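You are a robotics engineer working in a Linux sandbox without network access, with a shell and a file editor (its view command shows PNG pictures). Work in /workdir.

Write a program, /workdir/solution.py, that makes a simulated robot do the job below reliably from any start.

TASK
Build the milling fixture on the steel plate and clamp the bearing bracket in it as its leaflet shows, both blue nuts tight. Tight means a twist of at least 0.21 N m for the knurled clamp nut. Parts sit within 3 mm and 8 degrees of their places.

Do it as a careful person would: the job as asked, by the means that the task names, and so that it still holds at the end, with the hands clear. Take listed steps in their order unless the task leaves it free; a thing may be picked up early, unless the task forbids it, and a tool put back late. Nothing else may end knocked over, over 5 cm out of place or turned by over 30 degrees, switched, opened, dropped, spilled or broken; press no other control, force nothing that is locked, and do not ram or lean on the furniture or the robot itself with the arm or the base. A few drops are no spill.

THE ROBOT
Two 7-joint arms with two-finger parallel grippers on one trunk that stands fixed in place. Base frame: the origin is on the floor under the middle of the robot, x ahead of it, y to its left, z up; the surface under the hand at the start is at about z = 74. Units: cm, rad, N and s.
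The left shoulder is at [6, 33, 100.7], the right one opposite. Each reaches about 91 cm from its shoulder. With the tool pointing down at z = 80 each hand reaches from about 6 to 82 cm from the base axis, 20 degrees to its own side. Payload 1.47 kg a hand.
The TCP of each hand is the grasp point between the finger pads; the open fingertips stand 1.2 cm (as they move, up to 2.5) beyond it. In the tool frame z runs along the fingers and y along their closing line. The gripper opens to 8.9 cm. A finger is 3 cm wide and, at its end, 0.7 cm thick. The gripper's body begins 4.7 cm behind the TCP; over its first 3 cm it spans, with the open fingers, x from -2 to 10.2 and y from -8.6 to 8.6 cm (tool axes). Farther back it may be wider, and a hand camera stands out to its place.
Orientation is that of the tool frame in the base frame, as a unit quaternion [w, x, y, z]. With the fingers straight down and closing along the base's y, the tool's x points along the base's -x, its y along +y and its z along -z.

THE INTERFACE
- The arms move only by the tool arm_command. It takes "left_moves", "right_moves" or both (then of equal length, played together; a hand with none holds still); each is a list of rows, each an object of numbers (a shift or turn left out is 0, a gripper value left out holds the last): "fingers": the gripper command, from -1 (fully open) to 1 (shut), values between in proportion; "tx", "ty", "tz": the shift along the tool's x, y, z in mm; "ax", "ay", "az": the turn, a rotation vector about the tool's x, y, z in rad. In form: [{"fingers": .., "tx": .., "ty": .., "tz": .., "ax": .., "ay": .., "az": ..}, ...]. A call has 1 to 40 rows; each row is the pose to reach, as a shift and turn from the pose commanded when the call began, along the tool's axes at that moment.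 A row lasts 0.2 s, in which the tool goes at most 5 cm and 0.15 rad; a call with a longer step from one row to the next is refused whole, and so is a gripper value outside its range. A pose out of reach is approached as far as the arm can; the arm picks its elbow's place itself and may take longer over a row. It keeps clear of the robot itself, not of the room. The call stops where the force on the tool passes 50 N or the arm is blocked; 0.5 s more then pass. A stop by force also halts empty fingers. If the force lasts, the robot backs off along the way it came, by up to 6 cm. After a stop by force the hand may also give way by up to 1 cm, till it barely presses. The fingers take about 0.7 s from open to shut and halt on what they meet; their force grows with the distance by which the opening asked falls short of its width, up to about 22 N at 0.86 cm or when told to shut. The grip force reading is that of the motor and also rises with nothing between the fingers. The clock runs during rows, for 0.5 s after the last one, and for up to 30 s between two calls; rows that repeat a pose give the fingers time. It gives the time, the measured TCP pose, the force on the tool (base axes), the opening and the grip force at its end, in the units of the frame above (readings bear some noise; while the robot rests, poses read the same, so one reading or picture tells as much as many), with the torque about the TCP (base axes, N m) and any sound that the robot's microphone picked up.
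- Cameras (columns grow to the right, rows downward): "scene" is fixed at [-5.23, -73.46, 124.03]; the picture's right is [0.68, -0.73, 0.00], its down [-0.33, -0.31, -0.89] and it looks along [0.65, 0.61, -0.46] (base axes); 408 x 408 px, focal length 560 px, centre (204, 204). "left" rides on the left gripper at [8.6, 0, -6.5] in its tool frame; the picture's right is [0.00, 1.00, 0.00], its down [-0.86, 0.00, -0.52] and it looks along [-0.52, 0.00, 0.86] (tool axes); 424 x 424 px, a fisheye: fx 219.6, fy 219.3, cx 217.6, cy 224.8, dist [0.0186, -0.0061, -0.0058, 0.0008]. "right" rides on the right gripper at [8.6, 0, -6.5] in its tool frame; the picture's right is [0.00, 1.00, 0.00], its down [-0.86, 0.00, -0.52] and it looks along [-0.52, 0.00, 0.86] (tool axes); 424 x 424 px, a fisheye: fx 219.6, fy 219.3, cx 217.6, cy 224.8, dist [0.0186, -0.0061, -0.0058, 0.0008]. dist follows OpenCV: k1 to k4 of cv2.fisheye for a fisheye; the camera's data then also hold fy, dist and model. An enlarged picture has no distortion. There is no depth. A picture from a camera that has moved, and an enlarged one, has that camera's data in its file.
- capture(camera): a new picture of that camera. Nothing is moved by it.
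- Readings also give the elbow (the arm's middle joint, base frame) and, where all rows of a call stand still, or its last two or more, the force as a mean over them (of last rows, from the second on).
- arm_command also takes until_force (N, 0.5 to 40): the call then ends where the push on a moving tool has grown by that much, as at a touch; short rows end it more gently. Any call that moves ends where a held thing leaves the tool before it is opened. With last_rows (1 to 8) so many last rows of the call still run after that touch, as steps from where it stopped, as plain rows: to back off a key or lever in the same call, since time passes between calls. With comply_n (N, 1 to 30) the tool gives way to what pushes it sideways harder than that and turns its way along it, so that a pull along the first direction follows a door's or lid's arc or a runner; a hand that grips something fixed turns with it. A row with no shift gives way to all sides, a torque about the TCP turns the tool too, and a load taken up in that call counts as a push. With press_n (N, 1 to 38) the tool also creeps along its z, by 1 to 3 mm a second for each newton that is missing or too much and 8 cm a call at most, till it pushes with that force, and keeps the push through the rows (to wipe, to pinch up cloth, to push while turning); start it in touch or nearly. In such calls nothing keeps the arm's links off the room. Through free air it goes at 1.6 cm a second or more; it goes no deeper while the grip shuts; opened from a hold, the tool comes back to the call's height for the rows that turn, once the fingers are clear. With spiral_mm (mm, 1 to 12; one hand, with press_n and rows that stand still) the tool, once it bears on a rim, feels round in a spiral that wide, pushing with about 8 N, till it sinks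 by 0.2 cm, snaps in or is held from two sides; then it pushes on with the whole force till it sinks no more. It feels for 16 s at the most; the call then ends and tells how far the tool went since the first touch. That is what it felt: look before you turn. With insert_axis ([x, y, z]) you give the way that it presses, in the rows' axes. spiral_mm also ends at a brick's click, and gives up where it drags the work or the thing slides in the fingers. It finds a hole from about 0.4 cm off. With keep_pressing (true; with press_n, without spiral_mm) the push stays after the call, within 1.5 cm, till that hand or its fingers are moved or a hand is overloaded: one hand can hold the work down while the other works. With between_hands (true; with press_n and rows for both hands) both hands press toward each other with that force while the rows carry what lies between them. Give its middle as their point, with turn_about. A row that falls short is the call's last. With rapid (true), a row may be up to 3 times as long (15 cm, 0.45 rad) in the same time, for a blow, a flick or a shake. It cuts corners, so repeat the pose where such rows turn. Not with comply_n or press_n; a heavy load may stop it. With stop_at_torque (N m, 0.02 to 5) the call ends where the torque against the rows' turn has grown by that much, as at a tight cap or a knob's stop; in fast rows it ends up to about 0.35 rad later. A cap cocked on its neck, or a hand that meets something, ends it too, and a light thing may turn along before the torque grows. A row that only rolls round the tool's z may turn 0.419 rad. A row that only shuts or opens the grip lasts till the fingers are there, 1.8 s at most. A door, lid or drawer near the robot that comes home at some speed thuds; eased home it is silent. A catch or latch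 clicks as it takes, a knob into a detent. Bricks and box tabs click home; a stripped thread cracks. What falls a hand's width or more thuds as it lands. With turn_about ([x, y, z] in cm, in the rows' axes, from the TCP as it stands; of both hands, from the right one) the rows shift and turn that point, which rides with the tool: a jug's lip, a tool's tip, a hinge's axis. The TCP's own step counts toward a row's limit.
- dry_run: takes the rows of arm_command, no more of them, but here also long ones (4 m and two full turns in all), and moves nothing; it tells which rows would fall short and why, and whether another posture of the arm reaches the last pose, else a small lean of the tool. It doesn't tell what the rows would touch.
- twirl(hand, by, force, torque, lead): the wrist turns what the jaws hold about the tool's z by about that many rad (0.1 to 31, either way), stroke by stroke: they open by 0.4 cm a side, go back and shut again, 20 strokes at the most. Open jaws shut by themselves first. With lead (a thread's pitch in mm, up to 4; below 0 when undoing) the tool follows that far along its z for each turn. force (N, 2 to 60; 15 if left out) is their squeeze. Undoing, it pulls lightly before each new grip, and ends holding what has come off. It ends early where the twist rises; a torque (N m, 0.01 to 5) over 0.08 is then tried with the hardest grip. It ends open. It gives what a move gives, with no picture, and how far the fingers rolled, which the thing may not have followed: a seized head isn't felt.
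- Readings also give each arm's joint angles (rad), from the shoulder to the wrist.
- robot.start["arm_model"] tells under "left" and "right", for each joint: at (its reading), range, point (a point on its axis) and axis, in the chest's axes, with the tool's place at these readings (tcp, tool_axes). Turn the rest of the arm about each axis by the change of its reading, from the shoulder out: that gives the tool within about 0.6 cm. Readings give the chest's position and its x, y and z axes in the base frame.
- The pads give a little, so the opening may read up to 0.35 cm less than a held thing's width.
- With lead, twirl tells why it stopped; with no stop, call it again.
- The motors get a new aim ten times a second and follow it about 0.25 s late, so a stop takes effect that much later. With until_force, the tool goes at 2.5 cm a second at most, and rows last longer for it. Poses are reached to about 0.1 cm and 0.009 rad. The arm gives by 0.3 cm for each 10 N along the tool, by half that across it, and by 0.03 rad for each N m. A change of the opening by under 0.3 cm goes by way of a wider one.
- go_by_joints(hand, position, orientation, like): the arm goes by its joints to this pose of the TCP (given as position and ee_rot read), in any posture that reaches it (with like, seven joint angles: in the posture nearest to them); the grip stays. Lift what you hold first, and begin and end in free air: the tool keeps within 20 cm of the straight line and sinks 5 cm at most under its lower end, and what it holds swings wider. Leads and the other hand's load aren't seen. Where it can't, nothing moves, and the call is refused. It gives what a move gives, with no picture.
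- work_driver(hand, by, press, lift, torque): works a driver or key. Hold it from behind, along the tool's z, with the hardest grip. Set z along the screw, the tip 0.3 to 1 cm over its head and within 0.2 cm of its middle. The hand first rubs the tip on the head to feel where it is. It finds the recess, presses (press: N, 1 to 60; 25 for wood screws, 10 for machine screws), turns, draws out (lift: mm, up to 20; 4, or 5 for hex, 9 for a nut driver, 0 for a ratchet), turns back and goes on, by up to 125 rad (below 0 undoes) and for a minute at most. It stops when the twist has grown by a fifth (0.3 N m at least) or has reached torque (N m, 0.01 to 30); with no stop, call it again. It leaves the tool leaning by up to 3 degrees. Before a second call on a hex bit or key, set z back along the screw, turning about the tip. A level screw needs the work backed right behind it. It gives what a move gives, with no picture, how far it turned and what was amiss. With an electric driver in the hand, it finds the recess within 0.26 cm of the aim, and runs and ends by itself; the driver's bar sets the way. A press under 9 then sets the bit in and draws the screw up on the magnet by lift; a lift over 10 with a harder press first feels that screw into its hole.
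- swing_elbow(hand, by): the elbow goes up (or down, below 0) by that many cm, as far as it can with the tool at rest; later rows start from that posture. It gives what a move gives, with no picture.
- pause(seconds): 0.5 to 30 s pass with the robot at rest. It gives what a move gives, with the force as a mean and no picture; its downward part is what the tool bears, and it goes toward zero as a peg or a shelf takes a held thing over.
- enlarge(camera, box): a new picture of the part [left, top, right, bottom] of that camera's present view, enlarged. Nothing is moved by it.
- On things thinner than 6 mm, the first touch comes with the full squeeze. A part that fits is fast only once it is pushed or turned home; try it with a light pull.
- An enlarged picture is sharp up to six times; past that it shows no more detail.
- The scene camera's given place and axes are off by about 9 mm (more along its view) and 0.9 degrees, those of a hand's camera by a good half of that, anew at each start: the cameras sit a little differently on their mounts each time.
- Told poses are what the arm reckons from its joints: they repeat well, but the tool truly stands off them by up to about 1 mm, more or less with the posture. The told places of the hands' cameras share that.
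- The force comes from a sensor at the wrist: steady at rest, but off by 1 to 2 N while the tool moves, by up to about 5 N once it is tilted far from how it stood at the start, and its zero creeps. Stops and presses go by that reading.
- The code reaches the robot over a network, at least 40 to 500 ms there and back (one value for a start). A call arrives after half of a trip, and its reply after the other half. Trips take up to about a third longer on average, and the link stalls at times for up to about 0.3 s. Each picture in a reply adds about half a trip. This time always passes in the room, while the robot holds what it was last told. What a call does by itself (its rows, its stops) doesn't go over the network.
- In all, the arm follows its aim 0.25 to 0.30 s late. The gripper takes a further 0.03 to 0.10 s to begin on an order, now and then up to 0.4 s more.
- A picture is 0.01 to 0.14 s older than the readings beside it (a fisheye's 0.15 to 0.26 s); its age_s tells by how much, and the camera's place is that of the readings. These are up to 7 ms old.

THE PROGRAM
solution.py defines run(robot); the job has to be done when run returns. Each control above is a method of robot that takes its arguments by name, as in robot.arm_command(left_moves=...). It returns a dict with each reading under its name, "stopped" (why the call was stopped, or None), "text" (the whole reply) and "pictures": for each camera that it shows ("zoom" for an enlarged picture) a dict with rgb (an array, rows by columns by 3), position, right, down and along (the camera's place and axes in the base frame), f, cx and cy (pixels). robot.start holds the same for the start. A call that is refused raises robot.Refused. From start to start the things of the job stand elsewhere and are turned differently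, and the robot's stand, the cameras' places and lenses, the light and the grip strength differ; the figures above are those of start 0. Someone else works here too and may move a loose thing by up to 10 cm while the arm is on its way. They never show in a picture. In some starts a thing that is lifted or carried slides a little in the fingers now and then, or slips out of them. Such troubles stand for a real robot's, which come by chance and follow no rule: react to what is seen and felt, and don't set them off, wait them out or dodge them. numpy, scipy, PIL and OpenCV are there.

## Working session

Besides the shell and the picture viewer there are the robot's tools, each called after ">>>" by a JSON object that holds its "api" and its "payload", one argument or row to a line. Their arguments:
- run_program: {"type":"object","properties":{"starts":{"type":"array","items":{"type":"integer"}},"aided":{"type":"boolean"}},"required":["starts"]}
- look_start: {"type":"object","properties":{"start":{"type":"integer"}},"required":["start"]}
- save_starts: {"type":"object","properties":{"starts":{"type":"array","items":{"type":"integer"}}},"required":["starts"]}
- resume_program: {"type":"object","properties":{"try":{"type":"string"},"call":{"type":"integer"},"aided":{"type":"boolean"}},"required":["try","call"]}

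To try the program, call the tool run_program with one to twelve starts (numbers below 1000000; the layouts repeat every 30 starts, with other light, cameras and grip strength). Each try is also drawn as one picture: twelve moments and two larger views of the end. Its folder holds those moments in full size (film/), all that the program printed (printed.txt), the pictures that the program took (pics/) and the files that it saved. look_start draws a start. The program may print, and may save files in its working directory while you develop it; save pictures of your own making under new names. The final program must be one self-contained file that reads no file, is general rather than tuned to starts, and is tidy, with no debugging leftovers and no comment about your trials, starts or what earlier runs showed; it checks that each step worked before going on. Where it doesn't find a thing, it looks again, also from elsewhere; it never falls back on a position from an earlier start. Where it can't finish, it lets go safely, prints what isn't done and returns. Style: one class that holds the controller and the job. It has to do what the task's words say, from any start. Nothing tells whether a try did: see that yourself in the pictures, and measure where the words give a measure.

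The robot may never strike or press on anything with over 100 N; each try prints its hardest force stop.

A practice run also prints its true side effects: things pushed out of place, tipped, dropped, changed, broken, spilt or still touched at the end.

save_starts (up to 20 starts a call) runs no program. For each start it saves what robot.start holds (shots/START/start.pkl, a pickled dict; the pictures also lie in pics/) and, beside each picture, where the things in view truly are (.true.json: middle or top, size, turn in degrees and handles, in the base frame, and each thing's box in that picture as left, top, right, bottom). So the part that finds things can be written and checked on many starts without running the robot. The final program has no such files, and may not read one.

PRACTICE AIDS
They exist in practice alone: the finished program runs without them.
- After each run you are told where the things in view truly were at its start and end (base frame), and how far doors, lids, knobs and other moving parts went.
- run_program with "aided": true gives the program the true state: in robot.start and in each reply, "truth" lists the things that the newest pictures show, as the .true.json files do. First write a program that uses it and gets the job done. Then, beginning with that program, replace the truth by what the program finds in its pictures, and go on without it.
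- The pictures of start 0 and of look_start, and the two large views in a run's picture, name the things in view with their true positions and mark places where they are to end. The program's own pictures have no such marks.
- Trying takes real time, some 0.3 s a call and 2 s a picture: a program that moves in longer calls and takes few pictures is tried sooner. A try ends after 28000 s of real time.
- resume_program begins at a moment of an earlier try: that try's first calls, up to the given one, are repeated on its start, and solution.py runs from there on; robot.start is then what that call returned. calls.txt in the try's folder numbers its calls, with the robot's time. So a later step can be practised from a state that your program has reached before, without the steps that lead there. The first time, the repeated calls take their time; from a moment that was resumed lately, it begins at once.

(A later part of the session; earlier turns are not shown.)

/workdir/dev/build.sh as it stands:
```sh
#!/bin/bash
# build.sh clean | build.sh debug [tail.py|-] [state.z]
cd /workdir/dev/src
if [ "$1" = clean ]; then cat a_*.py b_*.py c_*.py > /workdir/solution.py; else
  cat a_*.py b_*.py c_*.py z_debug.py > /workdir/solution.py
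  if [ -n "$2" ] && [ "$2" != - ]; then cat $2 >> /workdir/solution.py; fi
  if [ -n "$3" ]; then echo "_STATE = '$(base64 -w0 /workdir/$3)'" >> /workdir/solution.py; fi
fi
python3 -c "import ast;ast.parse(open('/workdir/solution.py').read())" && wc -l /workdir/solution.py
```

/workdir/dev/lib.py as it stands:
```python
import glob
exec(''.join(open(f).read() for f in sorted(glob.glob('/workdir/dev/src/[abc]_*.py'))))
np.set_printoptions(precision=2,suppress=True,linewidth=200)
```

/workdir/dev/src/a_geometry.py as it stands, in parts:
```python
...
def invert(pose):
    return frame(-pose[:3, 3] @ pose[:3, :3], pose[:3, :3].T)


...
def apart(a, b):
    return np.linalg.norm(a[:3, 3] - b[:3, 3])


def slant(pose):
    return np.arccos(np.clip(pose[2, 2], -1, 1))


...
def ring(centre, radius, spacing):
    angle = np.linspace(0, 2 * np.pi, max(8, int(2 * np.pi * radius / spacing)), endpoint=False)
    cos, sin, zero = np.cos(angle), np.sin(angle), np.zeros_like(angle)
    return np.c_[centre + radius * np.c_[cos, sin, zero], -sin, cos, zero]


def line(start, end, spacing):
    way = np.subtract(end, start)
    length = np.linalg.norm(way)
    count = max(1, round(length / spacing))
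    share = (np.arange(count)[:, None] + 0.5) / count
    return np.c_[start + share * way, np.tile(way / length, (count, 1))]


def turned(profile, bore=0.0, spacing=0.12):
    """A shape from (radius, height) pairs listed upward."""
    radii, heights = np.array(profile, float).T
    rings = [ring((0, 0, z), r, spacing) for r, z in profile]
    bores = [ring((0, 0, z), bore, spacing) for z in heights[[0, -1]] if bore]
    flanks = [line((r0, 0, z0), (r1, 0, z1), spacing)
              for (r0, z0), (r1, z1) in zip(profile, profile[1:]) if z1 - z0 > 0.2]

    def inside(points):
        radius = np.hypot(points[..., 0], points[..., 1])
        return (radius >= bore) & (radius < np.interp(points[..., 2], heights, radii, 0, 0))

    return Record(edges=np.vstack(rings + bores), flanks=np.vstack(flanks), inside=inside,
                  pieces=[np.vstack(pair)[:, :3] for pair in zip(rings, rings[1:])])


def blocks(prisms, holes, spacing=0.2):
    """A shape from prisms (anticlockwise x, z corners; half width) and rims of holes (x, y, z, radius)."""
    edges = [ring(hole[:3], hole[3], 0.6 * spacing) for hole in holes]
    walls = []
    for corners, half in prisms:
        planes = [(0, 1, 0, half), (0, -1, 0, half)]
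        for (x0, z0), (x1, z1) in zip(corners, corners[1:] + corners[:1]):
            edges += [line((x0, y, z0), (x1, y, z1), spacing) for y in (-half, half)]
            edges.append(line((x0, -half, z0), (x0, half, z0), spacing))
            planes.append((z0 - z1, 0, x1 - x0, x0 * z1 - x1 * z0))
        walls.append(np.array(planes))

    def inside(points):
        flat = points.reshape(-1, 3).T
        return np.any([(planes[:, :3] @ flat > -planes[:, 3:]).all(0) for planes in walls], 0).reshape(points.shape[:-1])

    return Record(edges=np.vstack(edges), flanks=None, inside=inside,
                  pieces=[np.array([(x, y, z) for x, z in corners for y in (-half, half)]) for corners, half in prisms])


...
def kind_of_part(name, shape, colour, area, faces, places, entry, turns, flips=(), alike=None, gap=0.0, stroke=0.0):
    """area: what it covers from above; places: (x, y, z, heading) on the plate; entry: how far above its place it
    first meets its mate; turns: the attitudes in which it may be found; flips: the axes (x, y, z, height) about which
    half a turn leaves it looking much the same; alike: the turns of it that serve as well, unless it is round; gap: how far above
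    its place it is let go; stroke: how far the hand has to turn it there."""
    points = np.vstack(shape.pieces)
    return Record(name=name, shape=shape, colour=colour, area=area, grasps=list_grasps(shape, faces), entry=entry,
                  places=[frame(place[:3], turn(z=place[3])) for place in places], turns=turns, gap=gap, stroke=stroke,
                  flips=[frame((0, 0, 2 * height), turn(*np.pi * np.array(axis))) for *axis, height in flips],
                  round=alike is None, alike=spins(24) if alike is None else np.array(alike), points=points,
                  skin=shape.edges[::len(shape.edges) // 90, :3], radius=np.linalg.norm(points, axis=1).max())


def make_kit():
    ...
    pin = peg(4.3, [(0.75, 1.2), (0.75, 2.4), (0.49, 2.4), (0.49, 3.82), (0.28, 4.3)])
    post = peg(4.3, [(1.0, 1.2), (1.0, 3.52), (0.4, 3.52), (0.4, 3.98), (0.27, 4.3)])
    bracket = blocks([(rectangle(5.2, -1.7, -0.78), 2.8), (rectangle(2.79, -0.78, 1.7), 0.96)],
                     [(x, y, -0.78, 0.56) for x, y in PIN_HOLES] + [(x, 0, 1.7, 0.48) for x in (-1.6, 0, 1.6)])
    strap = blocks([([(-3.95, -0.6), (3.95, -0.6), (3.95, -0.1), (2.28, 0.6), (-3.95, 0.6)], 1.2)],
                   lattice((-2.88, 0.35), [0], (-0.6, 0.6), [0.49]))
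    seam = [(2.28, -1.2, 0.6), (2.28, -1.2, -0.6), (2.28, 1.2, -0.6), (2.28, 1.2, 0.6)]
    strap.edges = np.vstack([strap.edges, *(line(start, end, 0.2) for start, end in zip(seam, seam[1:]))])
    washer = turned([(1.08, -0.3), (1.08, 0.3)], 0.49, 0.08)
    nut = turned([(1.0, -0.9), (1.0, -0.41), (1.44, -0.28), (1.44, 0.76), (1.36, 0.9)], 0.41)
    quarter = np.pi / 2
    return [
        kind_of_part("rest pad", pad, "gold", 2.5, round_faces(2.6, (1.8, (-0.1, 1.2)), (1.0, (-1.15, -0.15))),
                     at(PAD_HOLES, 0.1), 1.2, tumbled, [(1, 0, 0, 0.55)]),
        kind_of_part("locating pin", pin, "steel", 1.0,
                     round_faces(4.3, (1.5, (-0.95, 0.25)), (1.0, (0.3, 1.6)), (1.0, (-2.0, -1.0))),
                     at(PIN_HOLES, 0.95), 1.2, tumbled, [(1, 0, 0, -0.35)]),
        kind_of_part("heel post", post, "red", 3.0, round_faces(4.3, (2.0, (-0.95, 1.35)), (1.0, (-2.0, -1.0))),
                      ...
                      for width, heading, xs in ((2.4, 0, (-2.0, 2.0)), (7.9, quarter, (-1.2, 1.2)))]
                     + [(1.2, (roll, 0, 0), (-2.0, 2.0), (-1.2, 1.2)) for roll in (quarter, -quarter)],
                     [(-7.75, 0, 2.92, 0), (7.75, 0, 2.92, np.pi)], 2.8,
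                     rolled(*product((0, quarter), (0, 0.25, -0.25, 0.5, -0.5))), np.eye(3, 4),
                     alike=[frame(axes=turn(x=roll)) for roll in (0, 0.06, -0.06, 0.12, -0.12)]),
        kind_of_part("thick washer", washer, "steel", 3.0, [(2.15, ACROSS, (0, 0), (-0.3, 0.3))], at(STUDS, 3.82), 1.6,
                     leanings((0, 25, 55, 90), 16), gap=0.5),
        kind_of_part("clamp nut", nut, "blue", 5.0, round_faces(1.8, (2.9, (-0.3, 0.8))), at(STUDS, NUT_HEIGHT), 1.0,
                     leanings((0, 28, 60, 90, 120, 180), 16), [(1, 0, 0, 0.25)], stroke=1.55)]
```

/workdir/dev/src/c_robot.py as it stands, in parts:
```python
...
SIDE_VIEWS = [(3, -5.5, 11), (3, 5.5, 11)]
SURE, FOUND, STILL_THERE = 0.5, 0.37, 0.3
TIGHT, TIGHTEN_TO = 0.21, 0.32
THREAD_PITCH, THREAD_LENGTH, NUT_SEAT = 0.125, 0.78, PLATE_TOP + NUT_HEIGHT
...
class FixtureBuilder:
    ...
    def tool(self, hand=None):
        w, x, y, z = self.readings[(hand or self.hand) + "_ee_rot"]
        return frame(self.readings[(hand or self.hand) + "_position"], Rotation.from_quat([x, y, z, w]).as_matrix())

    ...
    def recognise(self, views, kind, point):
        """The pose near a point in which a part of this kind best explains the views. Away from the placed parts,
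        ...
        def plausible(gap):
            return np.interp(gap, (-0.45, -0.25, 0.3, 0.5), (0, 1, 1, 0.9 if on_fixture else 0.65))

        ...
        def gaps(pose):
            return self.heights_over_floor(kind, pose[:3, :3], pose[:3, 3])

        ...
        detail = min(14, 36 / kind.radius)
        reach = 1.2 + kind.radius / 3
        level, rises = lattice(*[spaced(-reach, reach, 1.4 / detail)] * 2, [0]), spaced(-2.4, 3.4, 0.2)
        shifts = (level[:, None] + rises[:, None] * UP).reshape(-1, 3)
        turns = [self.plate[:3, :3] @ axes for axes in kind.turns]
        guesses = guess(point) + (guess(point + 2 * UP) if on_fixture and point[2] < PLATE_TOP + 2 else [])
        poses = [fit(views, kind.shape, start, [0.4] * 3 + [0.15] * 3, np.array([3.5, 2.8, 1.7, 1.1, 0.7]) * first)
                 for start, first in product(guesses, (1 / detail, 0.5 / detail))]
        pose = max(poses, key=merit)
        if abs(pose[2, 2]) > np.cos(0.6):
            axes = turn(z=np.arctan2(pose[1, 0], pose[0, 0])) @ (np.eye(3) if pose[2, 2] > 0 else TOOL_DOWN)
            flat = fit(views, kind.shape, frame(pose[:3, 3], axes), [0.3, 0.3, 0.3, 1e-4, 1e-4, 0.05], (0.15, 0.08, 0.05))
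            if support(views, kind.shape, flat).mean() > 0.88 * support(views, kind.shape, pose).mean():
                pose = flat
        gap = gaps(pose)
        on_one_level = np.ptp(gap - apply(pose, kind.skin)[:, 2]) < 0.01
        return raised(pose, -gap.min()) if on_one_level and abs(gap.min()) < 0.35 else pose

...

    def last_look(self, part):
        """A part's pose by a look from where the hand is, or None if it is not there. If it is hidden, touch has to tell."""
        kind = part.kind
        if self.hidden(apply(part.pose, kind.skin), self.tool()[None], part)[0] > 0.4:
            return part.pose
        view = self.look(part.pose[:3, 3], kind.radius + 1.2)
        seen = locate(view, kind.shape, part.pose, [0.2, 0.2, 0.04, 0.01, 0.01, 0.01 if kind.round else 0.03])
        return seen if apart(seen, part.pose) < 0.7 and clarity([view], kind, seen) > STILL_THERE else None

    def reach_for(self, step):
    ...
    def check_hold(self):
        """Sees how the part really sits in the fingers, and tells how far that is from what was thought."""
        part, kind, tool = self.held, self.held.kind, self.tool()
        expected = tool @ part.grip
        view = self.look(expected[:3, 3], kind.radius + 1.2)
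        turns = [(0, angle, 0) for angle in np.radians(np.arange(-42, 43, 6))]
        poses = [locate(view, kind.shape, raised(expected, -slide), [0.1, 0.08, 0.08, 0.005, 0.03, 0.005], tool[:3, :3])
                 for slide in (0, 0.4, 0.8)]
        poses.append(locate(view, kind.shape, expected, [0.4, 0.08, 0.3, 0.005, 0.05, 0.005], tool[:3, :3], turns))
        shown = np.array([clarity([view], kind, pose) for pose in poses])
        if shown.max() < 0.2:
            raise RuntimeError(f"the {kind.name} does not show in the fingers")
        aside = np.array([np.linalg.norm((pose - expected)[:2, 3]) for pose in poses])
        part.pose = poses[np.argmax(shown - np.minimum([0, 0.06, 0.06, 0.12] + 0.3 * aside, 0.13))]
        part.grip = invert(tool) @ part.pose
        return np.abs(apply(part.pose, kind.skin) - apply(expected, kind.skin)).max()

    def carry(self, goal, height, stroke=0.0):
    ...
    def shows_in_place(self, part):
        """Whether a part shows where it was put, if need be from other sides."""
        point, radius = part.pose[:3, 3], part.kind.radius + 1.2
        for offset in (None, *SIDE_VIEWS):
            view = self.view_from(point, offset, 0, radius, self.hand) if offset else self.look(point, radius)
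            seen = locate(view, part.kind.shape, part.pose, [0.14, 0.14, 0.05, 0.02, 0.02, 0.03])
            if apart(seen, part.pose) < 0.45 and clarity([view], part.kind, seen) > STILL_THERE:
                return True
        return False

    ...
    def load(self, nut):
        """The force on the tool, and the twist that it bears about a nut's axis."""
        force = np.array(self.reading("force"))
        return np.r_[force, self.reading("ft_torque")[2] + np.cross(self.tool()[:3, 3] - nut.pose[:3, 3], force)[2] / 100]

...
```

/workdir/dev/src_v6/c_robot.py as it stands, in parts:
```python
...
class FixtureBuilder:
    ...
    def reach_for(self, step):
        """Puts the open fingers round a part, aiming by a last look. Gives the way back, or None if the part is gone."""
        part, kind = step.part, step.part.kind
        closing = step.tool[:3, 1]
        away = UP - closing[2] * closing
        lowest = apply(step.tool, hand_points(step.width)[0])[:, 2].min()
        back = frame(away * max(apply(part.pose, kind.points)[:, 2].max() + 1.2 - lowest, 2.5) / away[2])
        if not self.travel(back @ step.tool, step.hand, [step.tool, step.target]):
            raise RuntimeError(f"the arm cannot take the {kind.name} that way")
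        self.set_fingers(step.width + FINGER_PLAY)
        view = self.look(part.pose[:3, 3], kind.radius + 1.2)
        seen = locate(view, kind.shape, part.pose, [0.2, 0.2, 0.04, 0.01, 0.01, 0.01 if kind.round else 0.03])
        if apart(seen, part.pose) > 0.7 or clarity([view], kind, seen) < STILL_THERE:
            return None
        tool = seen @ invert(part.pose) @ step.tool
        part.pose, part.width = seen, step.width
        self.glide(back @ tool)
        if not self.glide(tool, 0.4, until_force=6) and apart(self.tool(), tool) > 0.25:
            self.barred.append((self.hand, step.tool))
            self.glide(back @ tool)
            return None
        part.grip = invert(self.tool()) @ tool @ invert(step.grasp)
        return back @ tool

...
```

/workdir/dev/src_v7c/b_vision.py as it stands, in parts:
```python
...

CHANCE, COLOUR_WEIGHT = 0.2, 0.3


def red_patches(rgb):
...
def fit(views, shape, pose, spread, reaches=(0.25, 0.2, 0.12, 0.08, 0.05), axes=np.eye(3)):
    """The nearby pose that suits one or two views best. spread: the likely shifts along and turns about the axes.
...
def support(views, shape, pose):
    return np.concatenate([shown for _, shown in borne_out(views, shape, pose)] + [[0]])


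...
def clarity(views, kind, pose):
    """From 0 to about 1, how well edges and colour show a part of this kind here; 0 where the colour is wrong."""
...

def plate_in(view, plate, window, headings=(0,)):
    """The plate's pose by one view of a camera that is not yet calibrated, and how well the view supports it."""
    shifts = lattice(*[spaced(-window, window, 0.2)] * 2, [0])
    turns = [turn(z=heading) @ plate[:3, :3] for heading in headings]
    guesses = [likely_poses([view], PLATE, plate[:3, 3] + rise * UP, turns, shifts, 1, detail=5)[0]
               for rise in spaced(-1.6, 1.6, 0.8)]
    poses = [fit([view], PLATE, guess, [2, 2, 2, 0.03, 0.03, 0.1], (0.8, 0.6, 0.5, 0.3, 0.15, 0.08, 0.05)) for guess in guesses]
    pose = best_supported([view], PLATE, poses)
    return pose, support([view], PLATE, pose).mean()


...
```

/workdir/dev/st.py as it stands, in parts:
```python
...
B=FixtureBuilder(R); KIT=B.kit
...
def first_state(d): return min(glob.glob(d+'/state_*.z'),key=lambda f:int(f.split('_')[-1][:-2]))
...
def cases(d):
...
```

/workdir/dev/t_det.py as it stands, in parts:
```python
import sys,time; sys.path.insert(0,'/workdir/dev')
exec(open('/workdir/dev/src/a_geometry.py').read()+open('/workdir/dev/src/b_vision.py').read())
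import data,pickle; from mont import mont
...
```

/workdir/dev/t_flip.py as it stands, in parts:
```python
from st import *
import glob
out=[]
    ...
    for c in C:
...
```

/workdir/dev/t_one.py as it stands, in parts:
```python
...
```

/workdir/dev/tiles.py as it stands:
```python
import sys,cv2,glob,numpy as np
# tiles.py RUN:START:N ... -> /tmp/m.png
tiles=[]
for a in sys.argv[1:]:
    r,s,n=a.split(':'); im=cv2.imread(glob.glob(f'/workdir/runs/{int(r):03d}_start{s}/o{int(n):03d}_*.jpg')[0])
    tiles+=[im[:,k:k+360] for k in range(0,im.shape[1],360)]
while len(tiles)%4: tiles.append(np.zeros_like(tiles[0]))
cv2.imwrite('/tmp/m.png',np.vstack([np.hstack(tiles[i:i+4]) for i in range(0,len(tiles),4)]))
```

View /tmp/m.png

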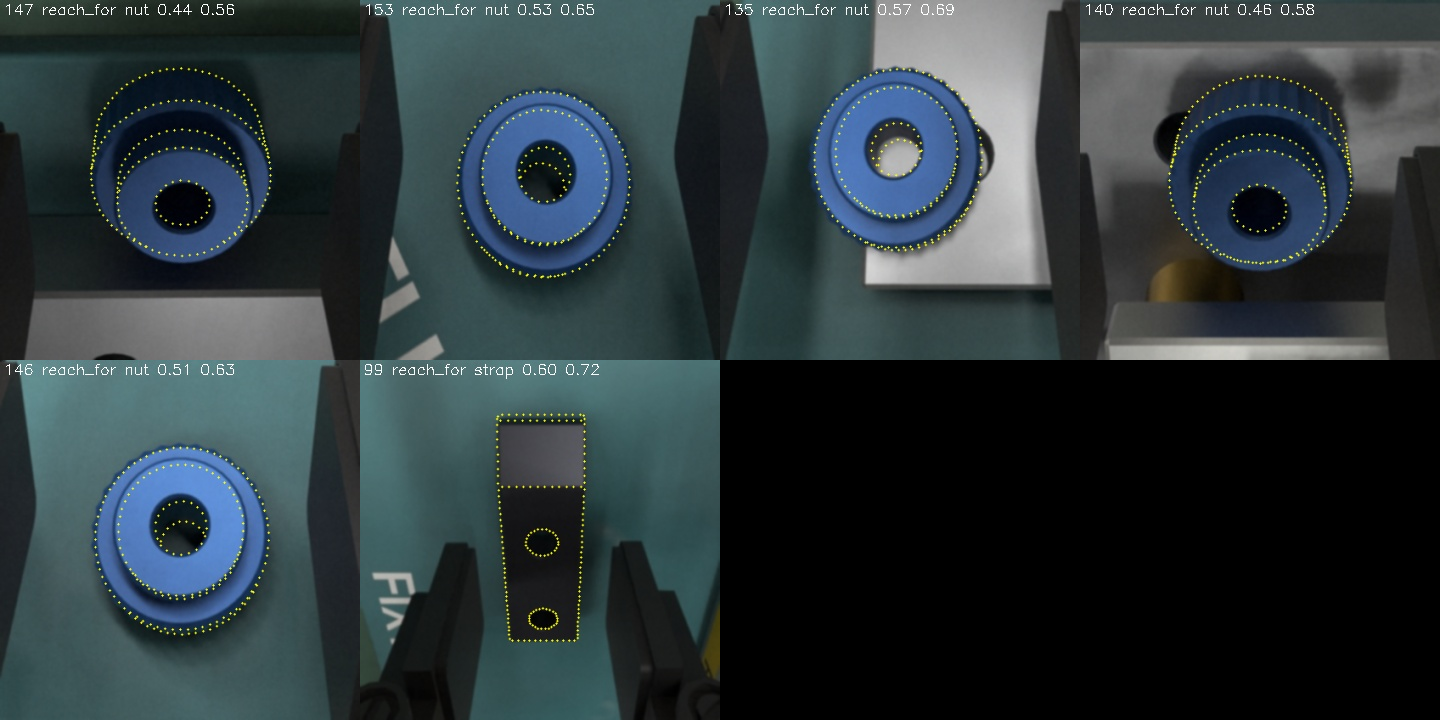

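```bash
cd /workdir/dev; cat > t_nut.py <<'E'
from st import *
from scipy.optimize import minimize
S=[]
for d in sorted(glob.glob('/workdir/runs/02[01]_*')):
    if not os.path.exists(d+'/cases.pkl'): continue
    prev=None
    for c in cases(d):
        if c['kind']!='clamp nut' or not c['truth'] or c['where'] not in('identify','reach_for'): continue
        ts=[t for t in c['truth'] if t['name'].split()[-1]=='nut']
        if not ts: continue
        t=min(ts,key=lambda t:np.linalg.norm(c['pose'][:3,3]-t['centre'])); e=np.linalg.norm(c['pose'][:3,3]-t['centre'])
        if e>0.45 or abs(np.degrees(slant(c['pose']))-t['tilt'])>10: continue
        S.append((d[-12:],c['n'],round(t['tilt']),c,t))
import collections; print(collections.Counter(s[2]//30 for s in S)); print(S[0][4])
print([(s[0],s[1],s[2]) for s in S if s[2]>45])
E
python3 t_nut.py; ls ../runs/021_start332/pics | wc -l
```

```text
Counter({0: 73, 3: 22, 6: 15, 2: 10, 1: 4})
{'name': 'knurled clamp nut', 'centre': [49.3, -23.3, 75.7], 'size': [2.8, 2.8, 1.8], 'yaw': 111.0, 'tilt': 0, 'foot_top_z': [74.8, 76.6]}
[('020_start306', 153, 180), ('020_start306', 154, 180), ('020_start306', 159, 90), ('020_start306', 160, 90), ('020_start308', 0, 60), ('020_start310', 0, 60), ('021_start330', 182, 90), ('021_start330', 191, 90), ('021_start332', 140, 180), ('021_start332', 147, 180), ('021_start332', 152, 180), ('021_start332', 153, 180), ('021_start332', 158, 90), ('021_start332', 159, 90), ('021_start332', 160, 180), ('021_start332', 161, 180), ('021_start332', 162, 180), ('021_start332', 167, 90), ('021_start332', 168, 90), ('021_start335', 128, 180), ('021_start335', 135, 180), ('021_start335', 140, 90), ('021_start335', 141, 90), ('021_start338', 0, 60), ('021_start338', 111, 60), ('021_start338', 112, 60), ('021_start338',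 122, 60), ('021_start338', 125, 60), ('021_start338', 126, 60), ('021_start339', 148, 90), ('021_start339', 149, 90), ('021_start339', 154, 90), ('021_start339', 155, 90), ('021_start340', 0, 60), ('021_start340', 130, 60), ('021_start340', 136, 90), ('021_start340', 138, 90), ('021_start340', 139, 180), ('021_start340', 140, 180), ('021_start340', 145, 180), ('021_start340', 146, 180), ('021_start340', 151, 90), ('021_start340', 152, 90), ('021_start341', 134, 90), ('021_start341', 135, 90), ('021_start341', 140, 90), ('021_start341', 141, 90)]
472
```

```bash
cd /workdir; python3 dev/tiles.py 021:332:158 021:332:159 021:339:154 021:339:155 021:341:140 021:341:141 021:340:145 021:340:152
```

```text
(no output)
```

View /tmp/m.png

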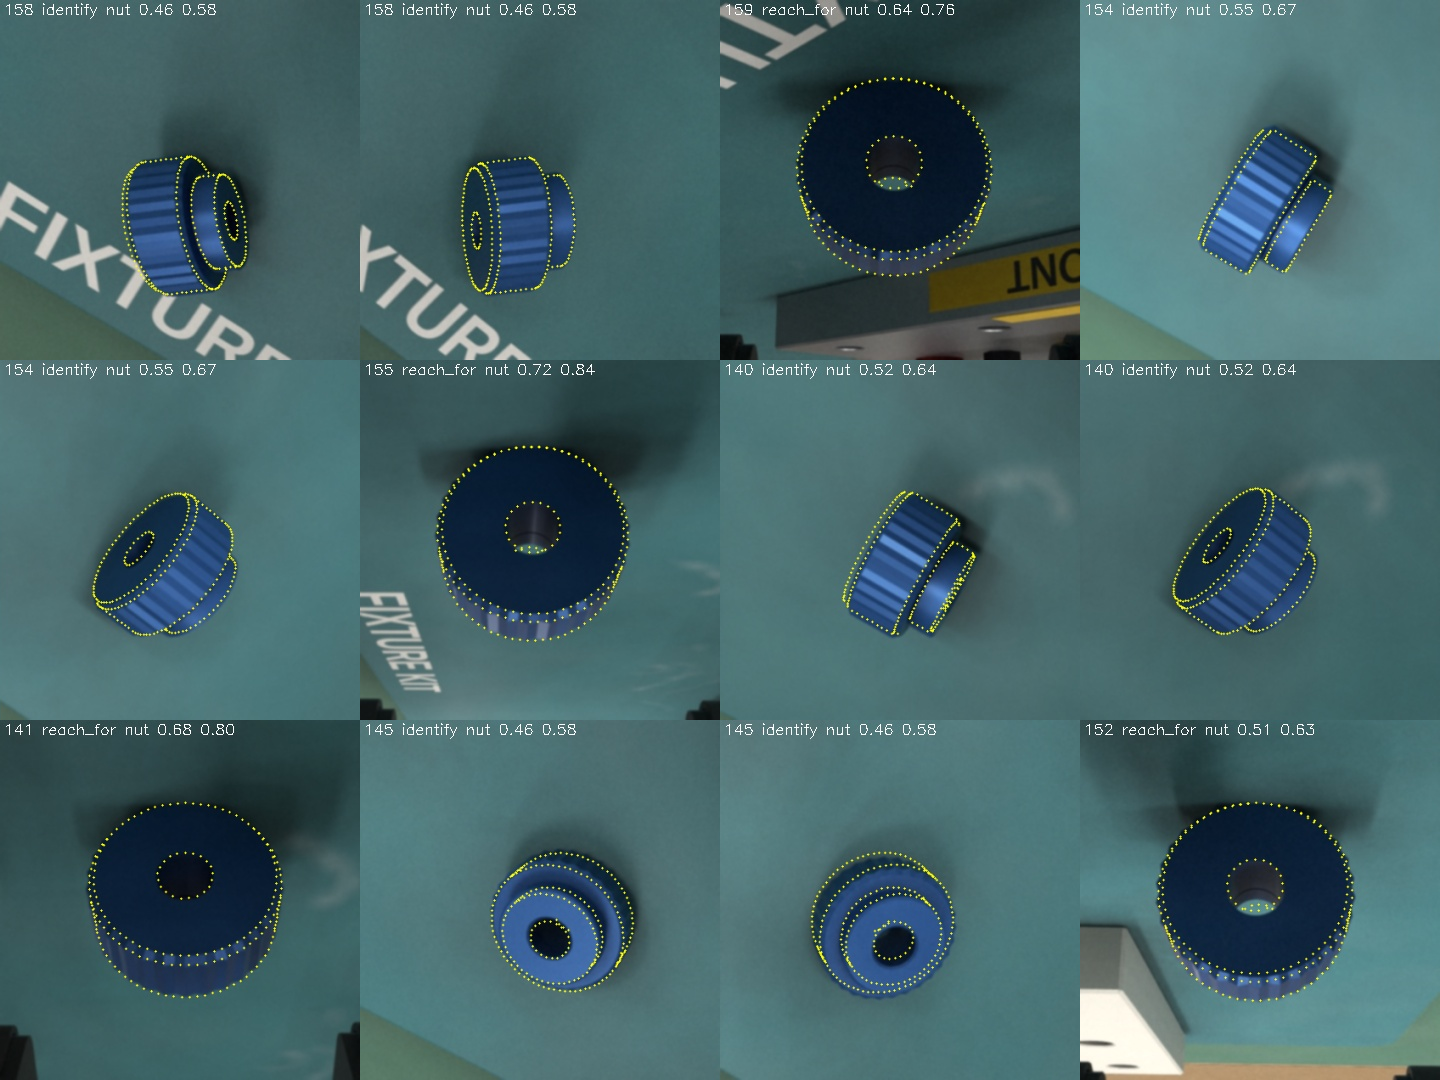

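```bash
cd /workdir/dev; python3 - <<'E'
p='src/a_geometry.py'; s=open(p).read()
old=s[s.index('def turned('):s.index('def blocks(')]
new='''def turned(profile, bore=(0, 0), spacing=0.12):
    """A shape from (radius, height) pairs listed upward, and the radii of its bore at the bottom and at the top."""
    radii, heights = np.array(profile, float).T
    rings = [ring((0, 0, z), r, spacing) for r, z in profile]
    bores = [ring((0, 0, z), r, spacing) for r, z in zip(bore, heights[[0, -1]]) if r]
    flanks = [line((r0, 0, z0), (r1, 0, z1), spacing)
              for (r0, z0), (r1, z1) in zip(profile, profile[1:]) if z1 - z0 > 0.2]

    def inside(points):
        radius = np.hypot(points[..., 0], points[..., 1])
        return (radius >= min(bore)) & (radius < np.interp(points[..., 2], heights, radii, 0, 0))

    return Record(edges=np.vstack(rings + bores), flanks=np.vstack(flanks), inside=inside,
                  pieces=[np.vstack(pair)[:, :3] for pair in zip(rings, rings[1:])])


'''
s=s.replace(old,new).replace('(1.08, 0.3)], 0.49, 0.08)','(1.08, 0.3)], (0.49, 0.49), 0.08)').replace('(1.36, 0.9)], 0.41)','(1.36, 0.9)], (0.41, 0.41))')
open(p,'w').write(s)
E
cat >> t_nut.py <<'E'
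def mk(p): return turned([(p[0],-0.9),(p[0],p[1]),(p[2],p[1]),(p[3],p[4]),(p[3],0.76),(1.36,0.9)],(p[5],0.41))
sel=[s for s in S if s[2]>170][:15]+[s for s in S if 80<s[2]<100][:8]+[s for s in S if s[2]<5][:6]
V=[(s[3]['get'](),s[3]['pose']) for s in sel]
def score(sh):
    return np.array([support(v,sh,fit(v,sh,p,[.15]*3+[.03]*3,(0.15,0.08,0.05))).mean() for v,p in V])
def show(tag,r): print(tag,'hubup %.3f edge %.3f up %.3f'%(r[:15].mean(),r[15:23].mean(),r[23:].mean()),flush=True)
show('old',score(KIT[-1].shape))
p=np.array([1.0,-0.4,1.35,1.44,-0.27,0.48]); best=score(mk(p)); show(p,best)
for rnd,st in enumerate((0.04,0.02)):
    for i in range(6):
        for sg in (1,-1):
            while True:
                q=p.copy(); q[i]+=sg*st; r=score(mk(q))
                if r.mean()>best.mean()+1e-3: p,best=q,r; show(p,best)
                else: break
E
timeout 550 python3 t_nut.py | tail -22
```

```text
Counter({0: 73, 3: 22, 6: 15, 2: 10, 1: 4})
{'name': 'knurled clamp nut', 'centre': [49.3, -23.3, 75.7], 'size': [2.8, 2.8, 1.8], 'yaw': 111.0, 'tilt': 0, 'foot_top_z': [74.8, 76.6]}
[('020_start306', 153, 180), ('020_start306', 154, 180), ('020_start306', 159, 90), ('020_start306', 160, 90), ('020_start308', 0, 60), ('020_start310', 0, 60), ('021_start330', 182, 90), ('021_start330', 191, 90), ('021_start332', 140, 180), ('021_start332', 147, 180), ('021_start332', 152, 180), ('021_start332', 153, 180), ('021_start332', 158, 90), ('021_start332', 159, 90), ('021_start332', 160, 180), ('021_start332', 161, 180), ('021_start332', 162, 180), ('021_start332', 167, 90), ('021_start332', 168, 90), ('021_start335', 128, 180), ('021_start335', 135, 180), ('021_start335', 140, 90), ('021_start335', 141, 90), ('021_start338', 0, 60), ('021_start338', 111, 60), ('021_start338',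 112, 60), ('021_start338', 122, 60), ('021_start338', 125, 60), ('021_start338', 126, 60), ('021_start339', 148, 90), ('021_start339', 149, 90), ('021_start339', 154, 90), ('021_start339', 155, 90), ('021_start340', 0, 60), ('021_start340', 130, 60), ('021_start340', 136, 90), ('021_start340', 138, 90), ('021_start340', 139, 180), ('021_start340', 140, 180), ('021_start340', 145, 180), ('021_start340', 146, 180), ('021_start340', 151, 90), ('021_start340', 152, 90), ('021_start341', 134, 90), ('021_start341', 135, 90), ('021_start341', 140, 90), ('021_start341', 141, 90)]
old hubup 0.528 edge 0.575 up 0.700
[ 1.   -0.4   1.35  1.44 -0.27  0.48] hubup 0.593 edge 0.583 up 0.703
[ 1.04 -0.4   1.35  1.44 -0.27  0.48] hubup 0.605 edge 0.586 up 0.701
[ 1.04 -0.36  1.35  1.44 -0.27  0.48] hubup 0.601 edge 0.606 up 0.701
[ 1.04 -0.36  1.35  1.48 -0.27  0.48] hubup 0.621 edge 0.613 up 0.713
[ 1.04 -0.36  1.35  1.48 -0.23  0.48] hubup 0.629 edge 0.631 up 0.733
[ 1.04 -0.36  1.35  1.48 -0.19  0.48] hubup 0.631 edge 0.645 up 0.746
[ 1.02 -0.36  1.35  1.48 -0.19  0.48] hubup 0.657 edge 0.632 up 0.748
[ 1.02 -0.34  1.35  1.48 -0.19  0.48] hubup 0.655 edge 0.651 up 0.748
[ 1.02 -0.32  1.35  1.48 -0.19  0.48] hubup 0.663 edge 0.665 up 0.748
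[ 1.02 -0.32  1.37  1.48 -0.19  0.48] hubup 0.703 edge 0.669 up 0.748
[ 1.02 -0.32  1.37  1.46 -0.19  0.48] hubup 0.707 edge 0.674 up 0.766
```

```bash
cd /workdir/dev; python3 - <<'E'
p='src/a_geometry.py'; s=open(p).read()
s=s.replace('nut = turned([(1.0, -0.9), (1.0, -0.41), (1.44, -0.28), (1.44, 0.76), (1.36, 0.9)], (0.41, 0.41))',
 'nut = turned([(1.02, -0.9), (1.02, -0.31), (1.37, -0.31), (1.46, -0.19), (1.46, 0.78), (1.37, 0.9)], (0.48, 0.41))')
s=s.replace('[(1, 0, 0, 0.25)], stroke=1.55)','[(1, 0, 0, 0.3)], stroke=1.55)')
old=s[s.index('    """area: what it covers'):s.index('    points = np.vstack(shape.pieces)\n    return Record(name=name')]
new='''    """area: what it covers from above; places: (x, y, z, heading) on the plate; entry: how far above its place it
    first meets its mate; turns: the attitudes in which it may be found; flips: the axes (x, y, z, height) about which
    half a turn leaves it looking much the same; alike: the turns of it that serve as well, unless it is round;
    gap: how far above its place it is let go; stroke: how far the hand has to turn it there."""
'''
s=s.replace(old,new)
open(p,'w').write(s)

p='src/b_vision.py'; s=open(p).read()
s=s.replace('''def plate_in(view, plate, window''','''def refit(views, shape, pose):
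    return fit(views, shape, pose, [0.15] * 3 + [0.03] * 3, (0.2, 0.12, 0.08, 0.05))


def turned_over(view, kind, pose):
    """The flip of a part that explains a view clearly better than the pose itself does, if there is one."""
    as_is = max(clarity([view], kind, pose), clarity([view], kind, refit([view], kind.shape, pose)))
    flipped = [clarity([view], kind, refit([view], kind.shape, pose @ flip)) for flip in kind.flips]
    return kind.flips[np.argmax(flipped)] if max(flipped, default=0) > max(as_is + 0.05, SURE) else None


def plate_in(view, plate, window''')
s=s.replace('CHANCE, COLOUR_WEIGHT = 0.2, 0.3\n','CHANCE, COLOUR_WEIGHT = 0.2, 0.3\nSURE, FOUND, STILL_THERE = 0.5, 0.37, 0.3\n')
open(p,'w').write(s)

p='src/c_robot.py'; s=open(p).read()
s=s.replace('SURE, FOUND, STILL_THERE = 0.5, 0.37, 0.3\n','')
s=s.replace('''        pose = max(poses, key=merit)
''','''        pose = max(poses, key=merit)
        pose = max([pose, *(refit(views, kind.shape, pose @ flip) for flip in kind.flips)], key=merit)
''')
s=s.replace('''    def last_look(self, part):''','''    def check_way_round(self, part, view, pose):
        """Raises if a view shows that a part is the other way round, and notes how it really lies."""
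        flip = None if part.placed else turned_over(view, part.kind, pose)
        if flip is not None:
            part.pose = pose @ flip
            if part is self.held:
                part.grip, part.origin = invert(self.tool()) @ part.pose, part.origin @ flip
            raise RuntimeError(f"the {part.kind.name} is the other way round")

    def last_look(self, part):''')
s=s.replace('''        return seen if apart(seen, part.pose) < 0.7 and clarity([view], kind, seen) > STILL_THERE else None
''','''        if apart(seen, part.pose) > 0.7 or clarity([view], kind, seen) < STILL_THERE:
            return None
        self.check_way_round(part, view, seen)
        return seen
''')
s=s.replace('''        part.grip = invert(tool) @ part.pose
        return np.abs''','''        part.grip = invert(tool) @ part.pose
        self.check_way_round(part, view, part.pose)
        return np.abs''')
s=s.replace('''clarity([view], part.kind, seen) > STILL_THERE:
                return True
''','''clarity([view], part.kind, seen) > STILL_THERE:
                return turned_over(view, part.kind, seen) is None
''')
s=s.replace('"""Whether a part shows where it was put, if need be from other sides."""','"""Whether a part shows where it was put and the right way round, if need be from other sides."""')
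open(p,'w').write(s)
E
(python3 t_flip.py /tmp/f1.pkl '021_*' '020_*' &  python3 t_flip.py /tmp/f2.pkl '017_*' '016_*' '014_*'; wait) 2>&1 | tail
cat > sum_flip.py <<'E'
import pickle, numpy as np, collections
o=pickle.load(open('/tmp/f1.pkl','rb'))+pickle.load(open('/tmp/f2.pkl','rb'))
g=collections.defaultdict(list)
for r in o: g[r[0],r[1]].append(r)
for k,v in sorted(g.items()):
    d=np.array([r[3]-r[2] for r in v])
    print(k,len(v),np.round(np.percentile(d,[0,50,90,98,100]),2), ['%s:%d %.2f>%.2f T%d'%(r[6][-3:],r[7],r[3],r[2],r[5]) for r in v if r[3]-r[2]>0.0 or r[5]>150])
E
python3 sum_flip.py
```

```text
('nut', 'check_hold') 122 [-0.39 -0.28 -0.18 -0.01  0.16] ['331:176 0.83>0.67 T178', '332:154 0.77>0.77 T0', '335:136 0.74>0.70 T0']
('nut', 'identify') 162 [-0.34 -0.25 -0.17 -0.04  0.04] ['331:174 0.94>0.90 T179']
('nut', 'reach_for') 221 [-0.39 -0.29 -0.21 -0.06  0.16] ['331:175 0.96>0.80 T179']
('nut', 'shows_in_place') 190 [-0.41 -0.28 -0.23 -0.17 -0.01] ['331:180 0.37>0.39 T179']
('pad', 'check_hold') 261 [-0.59 -0.37 -0.32 -0.28 -0.2 ] []
('pad', 'identify') 237 [-0.5  -0.35 -0.29 -0.23 -0.21] []
('pad', 'reach_for') 228 [-0.43 -0.35 -0.29 -0.23 -0.1 ] []
('pad', 'shows_in_place') 180 [-0.38 -0.32 -0.25 -0.22 -0.19] []
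('pin', 'check_hold') 169 [-0.35 -0.24 -0.16 -0.04  0.26] ['330:48 0.61>0.35 T178', '330:52 0.59>0.33 T178', '142:40 0.39>0.35 T0']
('pin', 'identify') 204 [-0.32 -0.18 -0.12 -0.01  0.19] ['311:71 0.75>0.56 T0', '330:13 0.56>0.46 T0', '133:67 0.21>0.19 T14']
('pin', 'reach_for') 171 [-0.25 -0.17 -0.13 -0.05  0.16] ['330:47 0.81>0.65 T0']
('pin', 'shows_in_place') 118 [-0.2  -0.15 -0.12 -0.08 -0.02] ['330:56 0.19>0.30 T179', '330:57 0.47>0.50 T179']
('post', 'check_hold') 153 [-0.3  -0.16 -0.12 -0.09 -0.04] []
('post', 'identify') 169 [-0.28 -0.22 -0.14 -0.1   0.12] ['152:57 0.61>0.49 T0']
('post', 'reach_for') 143 [-0.34 -0.21 -0.16 -0.13 -0.1 ] []
('post', 'shows_in_place') 114 [-0.28 -0.16 -0.12 -0.05 -0.04] []
('strap', 'check_hold') 193 [-0.22 -0.09 -0.05 -0.02  0.23] ['333:82 0.72>0.49 T0', '335:84 0.75>0.61 T174', '338:78 0.78>0.62 T179']
('strap', 'identify') 261 [-0.17 -0.09 -0.05  0.03  0.15] ['308:98 0.36>0.31 T15', '308:102 0.31>0.28 T14', '308:104 0.31>0.30 T6', '308:106 0.34>0.29 T4', '308:108 0.33>0.29 T13', '308:111 0.31>0.31 T6', '308:113 0.33>0.32 T5', '310:107 0.72>0.65 T0', '333:80 0.84>0.69 T1', '335:82 0.68>0.64 T175', '337:87 0.81>0.79 T176', '338:76 0.71>0.70 T179']
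('strap', 'reach_for') 206 [-0.17 -0.11 -0.06 -0.02  0.23] ['333:81 0.84>0.61 T1', '335:83 0.75>0.67 T175', '338:77 0.86>0.75 T179', '341:99 0.77>0.73 T0']
('strap', 'shows_in_place') 104 [-0.18 -0.11 -0.05  0.01  0.14] ['335:88 0.87>0.74 T178', '338:82 0.78>0.66 T177', '165:89 0.75>0.74 T0']
```

```bash
cd /workdir/dev; sed -i 's/max(as_is + 0.05, SURE)/max(as_is + 0.06, SURE)/' src/b_vision.py; cat > t_reg.py <<'E'
from st import *
rows=[]
for d in sorted(sum((glob.glob('/workdir/runs/'+p) for p in sys.argv[2:]),[])):
    if not os.path.exists(d+'/cases.pkl'): continue
    C=cases(d); load(first_state(d)); B.parts=[]
    for c in C:
        k=c['k']
        if c['where']!='identify' or not c['truth'] or not k.flips: continue
        ts=[t for t in c['truth'] if t['name'].split()[-1]==c['kind'].split()[-1]]
        if not ts: continue
        t=min(ts,key=lambda t:np.linalg.norm(c['pose'][:3,3]-t['centre'])); e=np.linalg.norm(c['pose'][:3,3]-t['centre'])
        if e>0.9: continue
        if k.name in('rest pad','heel post') and c['n']%3: continue
        try: vs=c['get']()
        except KeyError: continue
        B.plate=c['plate']; p=B.recognise(vs,k,c['point'])
        r=(k.name.split()[-1],d[-3:],c['n'],e,np.linalg.norm(p[:3,3]-t['centre']),abs(np.degrees(slant(c['pose']))-t['tilt']),abs(np.degrees(slant(p))-t['tilt']),np.degrees(np.arccos(np.clip(p[:3,2]@c['pose'][:3,2],-1,1))),clarity(vs,k,c['pose']),clarity(vs,k,p),t['tilt'])
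        rows.append(r)
        if r[4]>0.45 or r[6]>12 or r[7]>20: print('%s %s:%d err %.2f->%.2f tilt %.0f->%.0f turned %.0f clar %.2f->%.2f trueT%d'%r,flush=True)
print(len(rows))
pickle.dump(rows,open(sys.argv[1],'wb'))
E
(timeout 570 python3 t_reg.py /tmp/r1.pkl '021_start33[0-5]' '020_start311' '016_start152' > /tmp/r1.txt &  timeout 570 python3 t_reg.py /tmp/r2.pkl '021_start33[6-9]' '021_start34*' '020_start310' '020_start306' > /tmp/r2.txt; wait) 2>&1 | tail; cat /tmp/r1.txt /tmp/r2.txt
```

```text
post 152:57 err 0.56->0.08 tilt 1->0 turned 179 clar 0.48->0.62 trueT90
pin 311:71 err 0.70->0.07 tilt 1->0 turned 180 clar 0.56->0.75 trueT90
pin 330:13 err 0.74->0.12 tilt 1->0 turned 180 clar 0.46->0.54 trueT90
nut 331:174 err 0.32->0.20 tilt 180->0 turned 180 clar 0.69->0.93 trueT180
nut 306:1 err 0.15->0.71 tilt 2->169 turned 178 clar 0.87->0.67 trueT6
nut 336:0 err 0.16->0.69 tilt 2->169 turned 179 clar 0.79->0.59 trueT6
strap 337:87 err 0.22->0.20 tilt 177->0 turned 177 clar 0.79->0.81 trueT180
```

```bash
cd /workdir/dev; python3 t_one.py 021_start336 0 | tail -22; grep "shows#0 " ../runs/021_start336/log.txt
```

```text
guess [-0.04  0.01 -0.11] [ 0.02  0.02 -3.89]
guess [-0.04  0.01  0.49] [-179.98   -0.02 -176.11]
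guess [-0.23 -0.09  0.09] [104.64  63.77   2.  ]
guess [-0.04  0.1   0.09] [43.46 30.73 -3.18]
guess [-0.14  0.01  0.09] [90.03 31.89  0.02]
guess [0.06 0.1  0.29] [-2.05 27.95 -4.4 ]
guess [-0.04  0.01 -0.11] [ 0.02  0.02 -3.89]
guess [-0.04  0.01 -0.11] [-179.98   -0.02    3.89]
guess [0.06 0.01 0.69] [  0.02   0.02 176.11]
guess [-0.04  0.01  0.49] [-179.98   -0.02 -176.11]
guess [0.06 0.01 0.49] [  90.03   31.89 -179.98]
guess [-0.04 -0.19  0.49] [ -2.05  27.95 175.6 ]
guess [-0.23 -0.09  0.09] [104.64  63.77   2.  ]
guess [-0.04  0.1   0.09] [43.46 30.73 -3.18]
guess [-0.14  0.01  0.09] [90.03 31.89  0.02]
guess [ 0.06 -0.09  0.49] [ 43.46  30.73 176.82]
guess [0.06 0.1  0.29] [-2.05 27.95 -4.4 ]
guess [0.25 0.1  0.49] [ 104.64   63.77 -178.  ]
[ 51.27 -23.15  75.  ] [ 51.21 -23.15  75.11] [ 51.17 -23.15  75.69] [(np.float64(0.7949446342903616), np.float32(0.9522966)), (np.float64(0.5949637221738115), np.float32(0.9529066))]
[ 121 c74]    shows#0 identify nut [ 51.21 -23.15  75.11] T4 0.63 /0.75  err [0.11 0.05 0.11] trueT6
```

View /tmp/m.png

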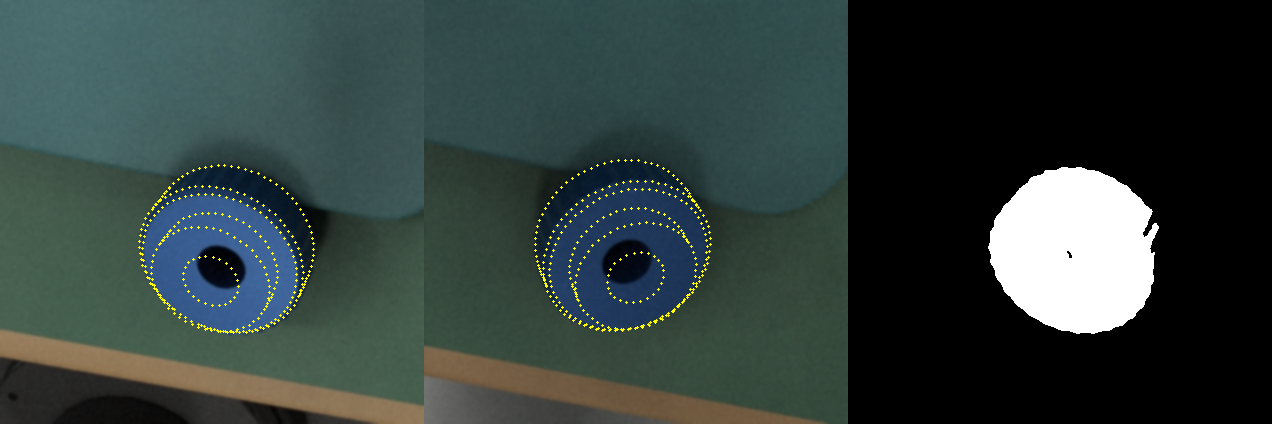

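```bash
cd /workdir/dev; python3 - <<'E'
p='src/c_robot.py'; s=open(p).read()
s=s.replace('''        pose = max([pose, *(refit(views, kind.shape, pose @ flip) for flip in kind.flips)], key=merit)
''','''        pose = max([pose, *(refit(views, kind.shape, pose @ flip) for flip in kind.flips)],
                   key=lambda way_round: clarity(views, kind, way_round) * plausible(gaps(way_round).min()))
''')
open(p,'w').write(s)
s=open('t_reg.py').read()
s=s.replace("        if k.name in('rest pad','heel post') and c['n']%3: continue\n","        if k.name in('rest pad','heel post') and c['n']%4 and c['n']!=57: continue\n        if os.environ.get('K') and k.name.split()[-1] not in os.environ['K']: continue\n")
open('t_reg.py','w').write(s)
E
(K=nut timeout 570 python3 t_reg.py /tmp/r1.pkl '021_*' '020_*' > /tmp/r1.txt &  K=nut timeout 570 python3 t_reg.py /tmp/r2.pkl '017_*' '016_*' '014_*' > /tmp/r2.txt; wait) 2>&1 | tail; cat /tmp/r1.txt /tmp/r2.txt
```

```text
nut 331:174 err 0.32->0.20 tilt 180->0 turned 180 clar 0.69->0.93 trueT180
nut 340:124 err 0.29->0.33 tilt 46->102 turned 154 clar 0.45->0.42 trueT72
nut 340:137 err 0.49->0.71 tilt 1->30 turned 102 clar 0.37->0.38 trueT90
84
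78
```

```bash
cd /workdir/dev; (K=pin,pad,post timeout 575 python3 t_reg.py /tmp/r1.pkl '016_*' '014_*' '021_start330' '020_start311' > /tmp/r1.txt &  K=strap timeout 575 python3 t_reg.py /tmp/r2.pkl '021_*' '016_*' > /tmp/r2.txt; wait) 2>&1 | tail; cat /tmp/r1.txt; echo; cat /tmp/r2.txt
```

```text
pin 133:49 err 0.89->0.16 tilt 15->0 turned 164 clar 0.19->0.52 trueT90
pin 133:67 err 0.89->0.14 tilt 14->0 turned 165 clar 0.10->0.51 trueT90
pin 133:113 err 0.89->0.14 tilt 14->0 turned 165 clar 0.17->0.52 trueT90
pin 133:149 err 0.90->0.15 tilt 15->0 turned 165 clar 0.20->0.52 trueT90
pin 133:165 err 0.88->0.17 tilt 15->0 turned 164 clar 0.18->0.51 trueT90
pin 133:245 err 0.88->0.17 tilt 14->2 turned 163 clar 0.20->0.49 trueT90
post 152:57 err 0.56->0.08 tilt 1->0 turned 179 clar 0.48->0.62 trueT90
```

```bash
cd /workdir/dev; (K=strap timeout 570 python3 t_reg.py /tmp/r1.pkl '021_start33[358]' > /tmp/r1.txt &  K=strap timeout 570 python3 t_reg.py /tmp/r2.pkl '021_start33[07]' '021_start341' > /tmp/r2.txt; wait) 2>&1 | tail; cat /tmp/r1.txt; echo; cat /tmp/r2.txt; python3 - <<'E'
import pickle
for r in pickle.load(open('/tmp/r1.pkl','rb'))+pickle.load(open('/tmp/r2.pkl','rb')):
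    if abs(r[9]-r[8])>0.03: print('%s %s:%d err %.2f->%.2f tilt %.0f->%.0f turned %.0f clar %.2f->%.2f trueT%d'%r)
E
```

```text
strap 333:80 err 0.18->0.16 tilt 1->1 turned 179 clar 0.69->0.74 trueT90
strap 335:82 err 0.26->0.23 tilt 175->0 turned 175 clar 0.64->0.63 trueT180
strap 338:76 err 0.06->0.07 tilt 180->0 turned 180 clar 0.61->0.66 trueT180
20

strap 337:87 err 0.22->0.20 tilt 177->0 turned 177 clar 0.79->0.81 trueT180
23
strap 333:80 err 0.18->0.16 tilt 1->1 turned 179 clar 0.69->0.74 trueT90
strap 338:76 err 0.06->0.07 tilt 180->0 turned 180 clar 0.61->0.66 trueT180
```

```bash
cd /workdir; rm -rf dev/src_v8; cp -r dev/src dev/src_v8; dev/build.sh debug
```

```text
1805 /workdir/solution.py
```

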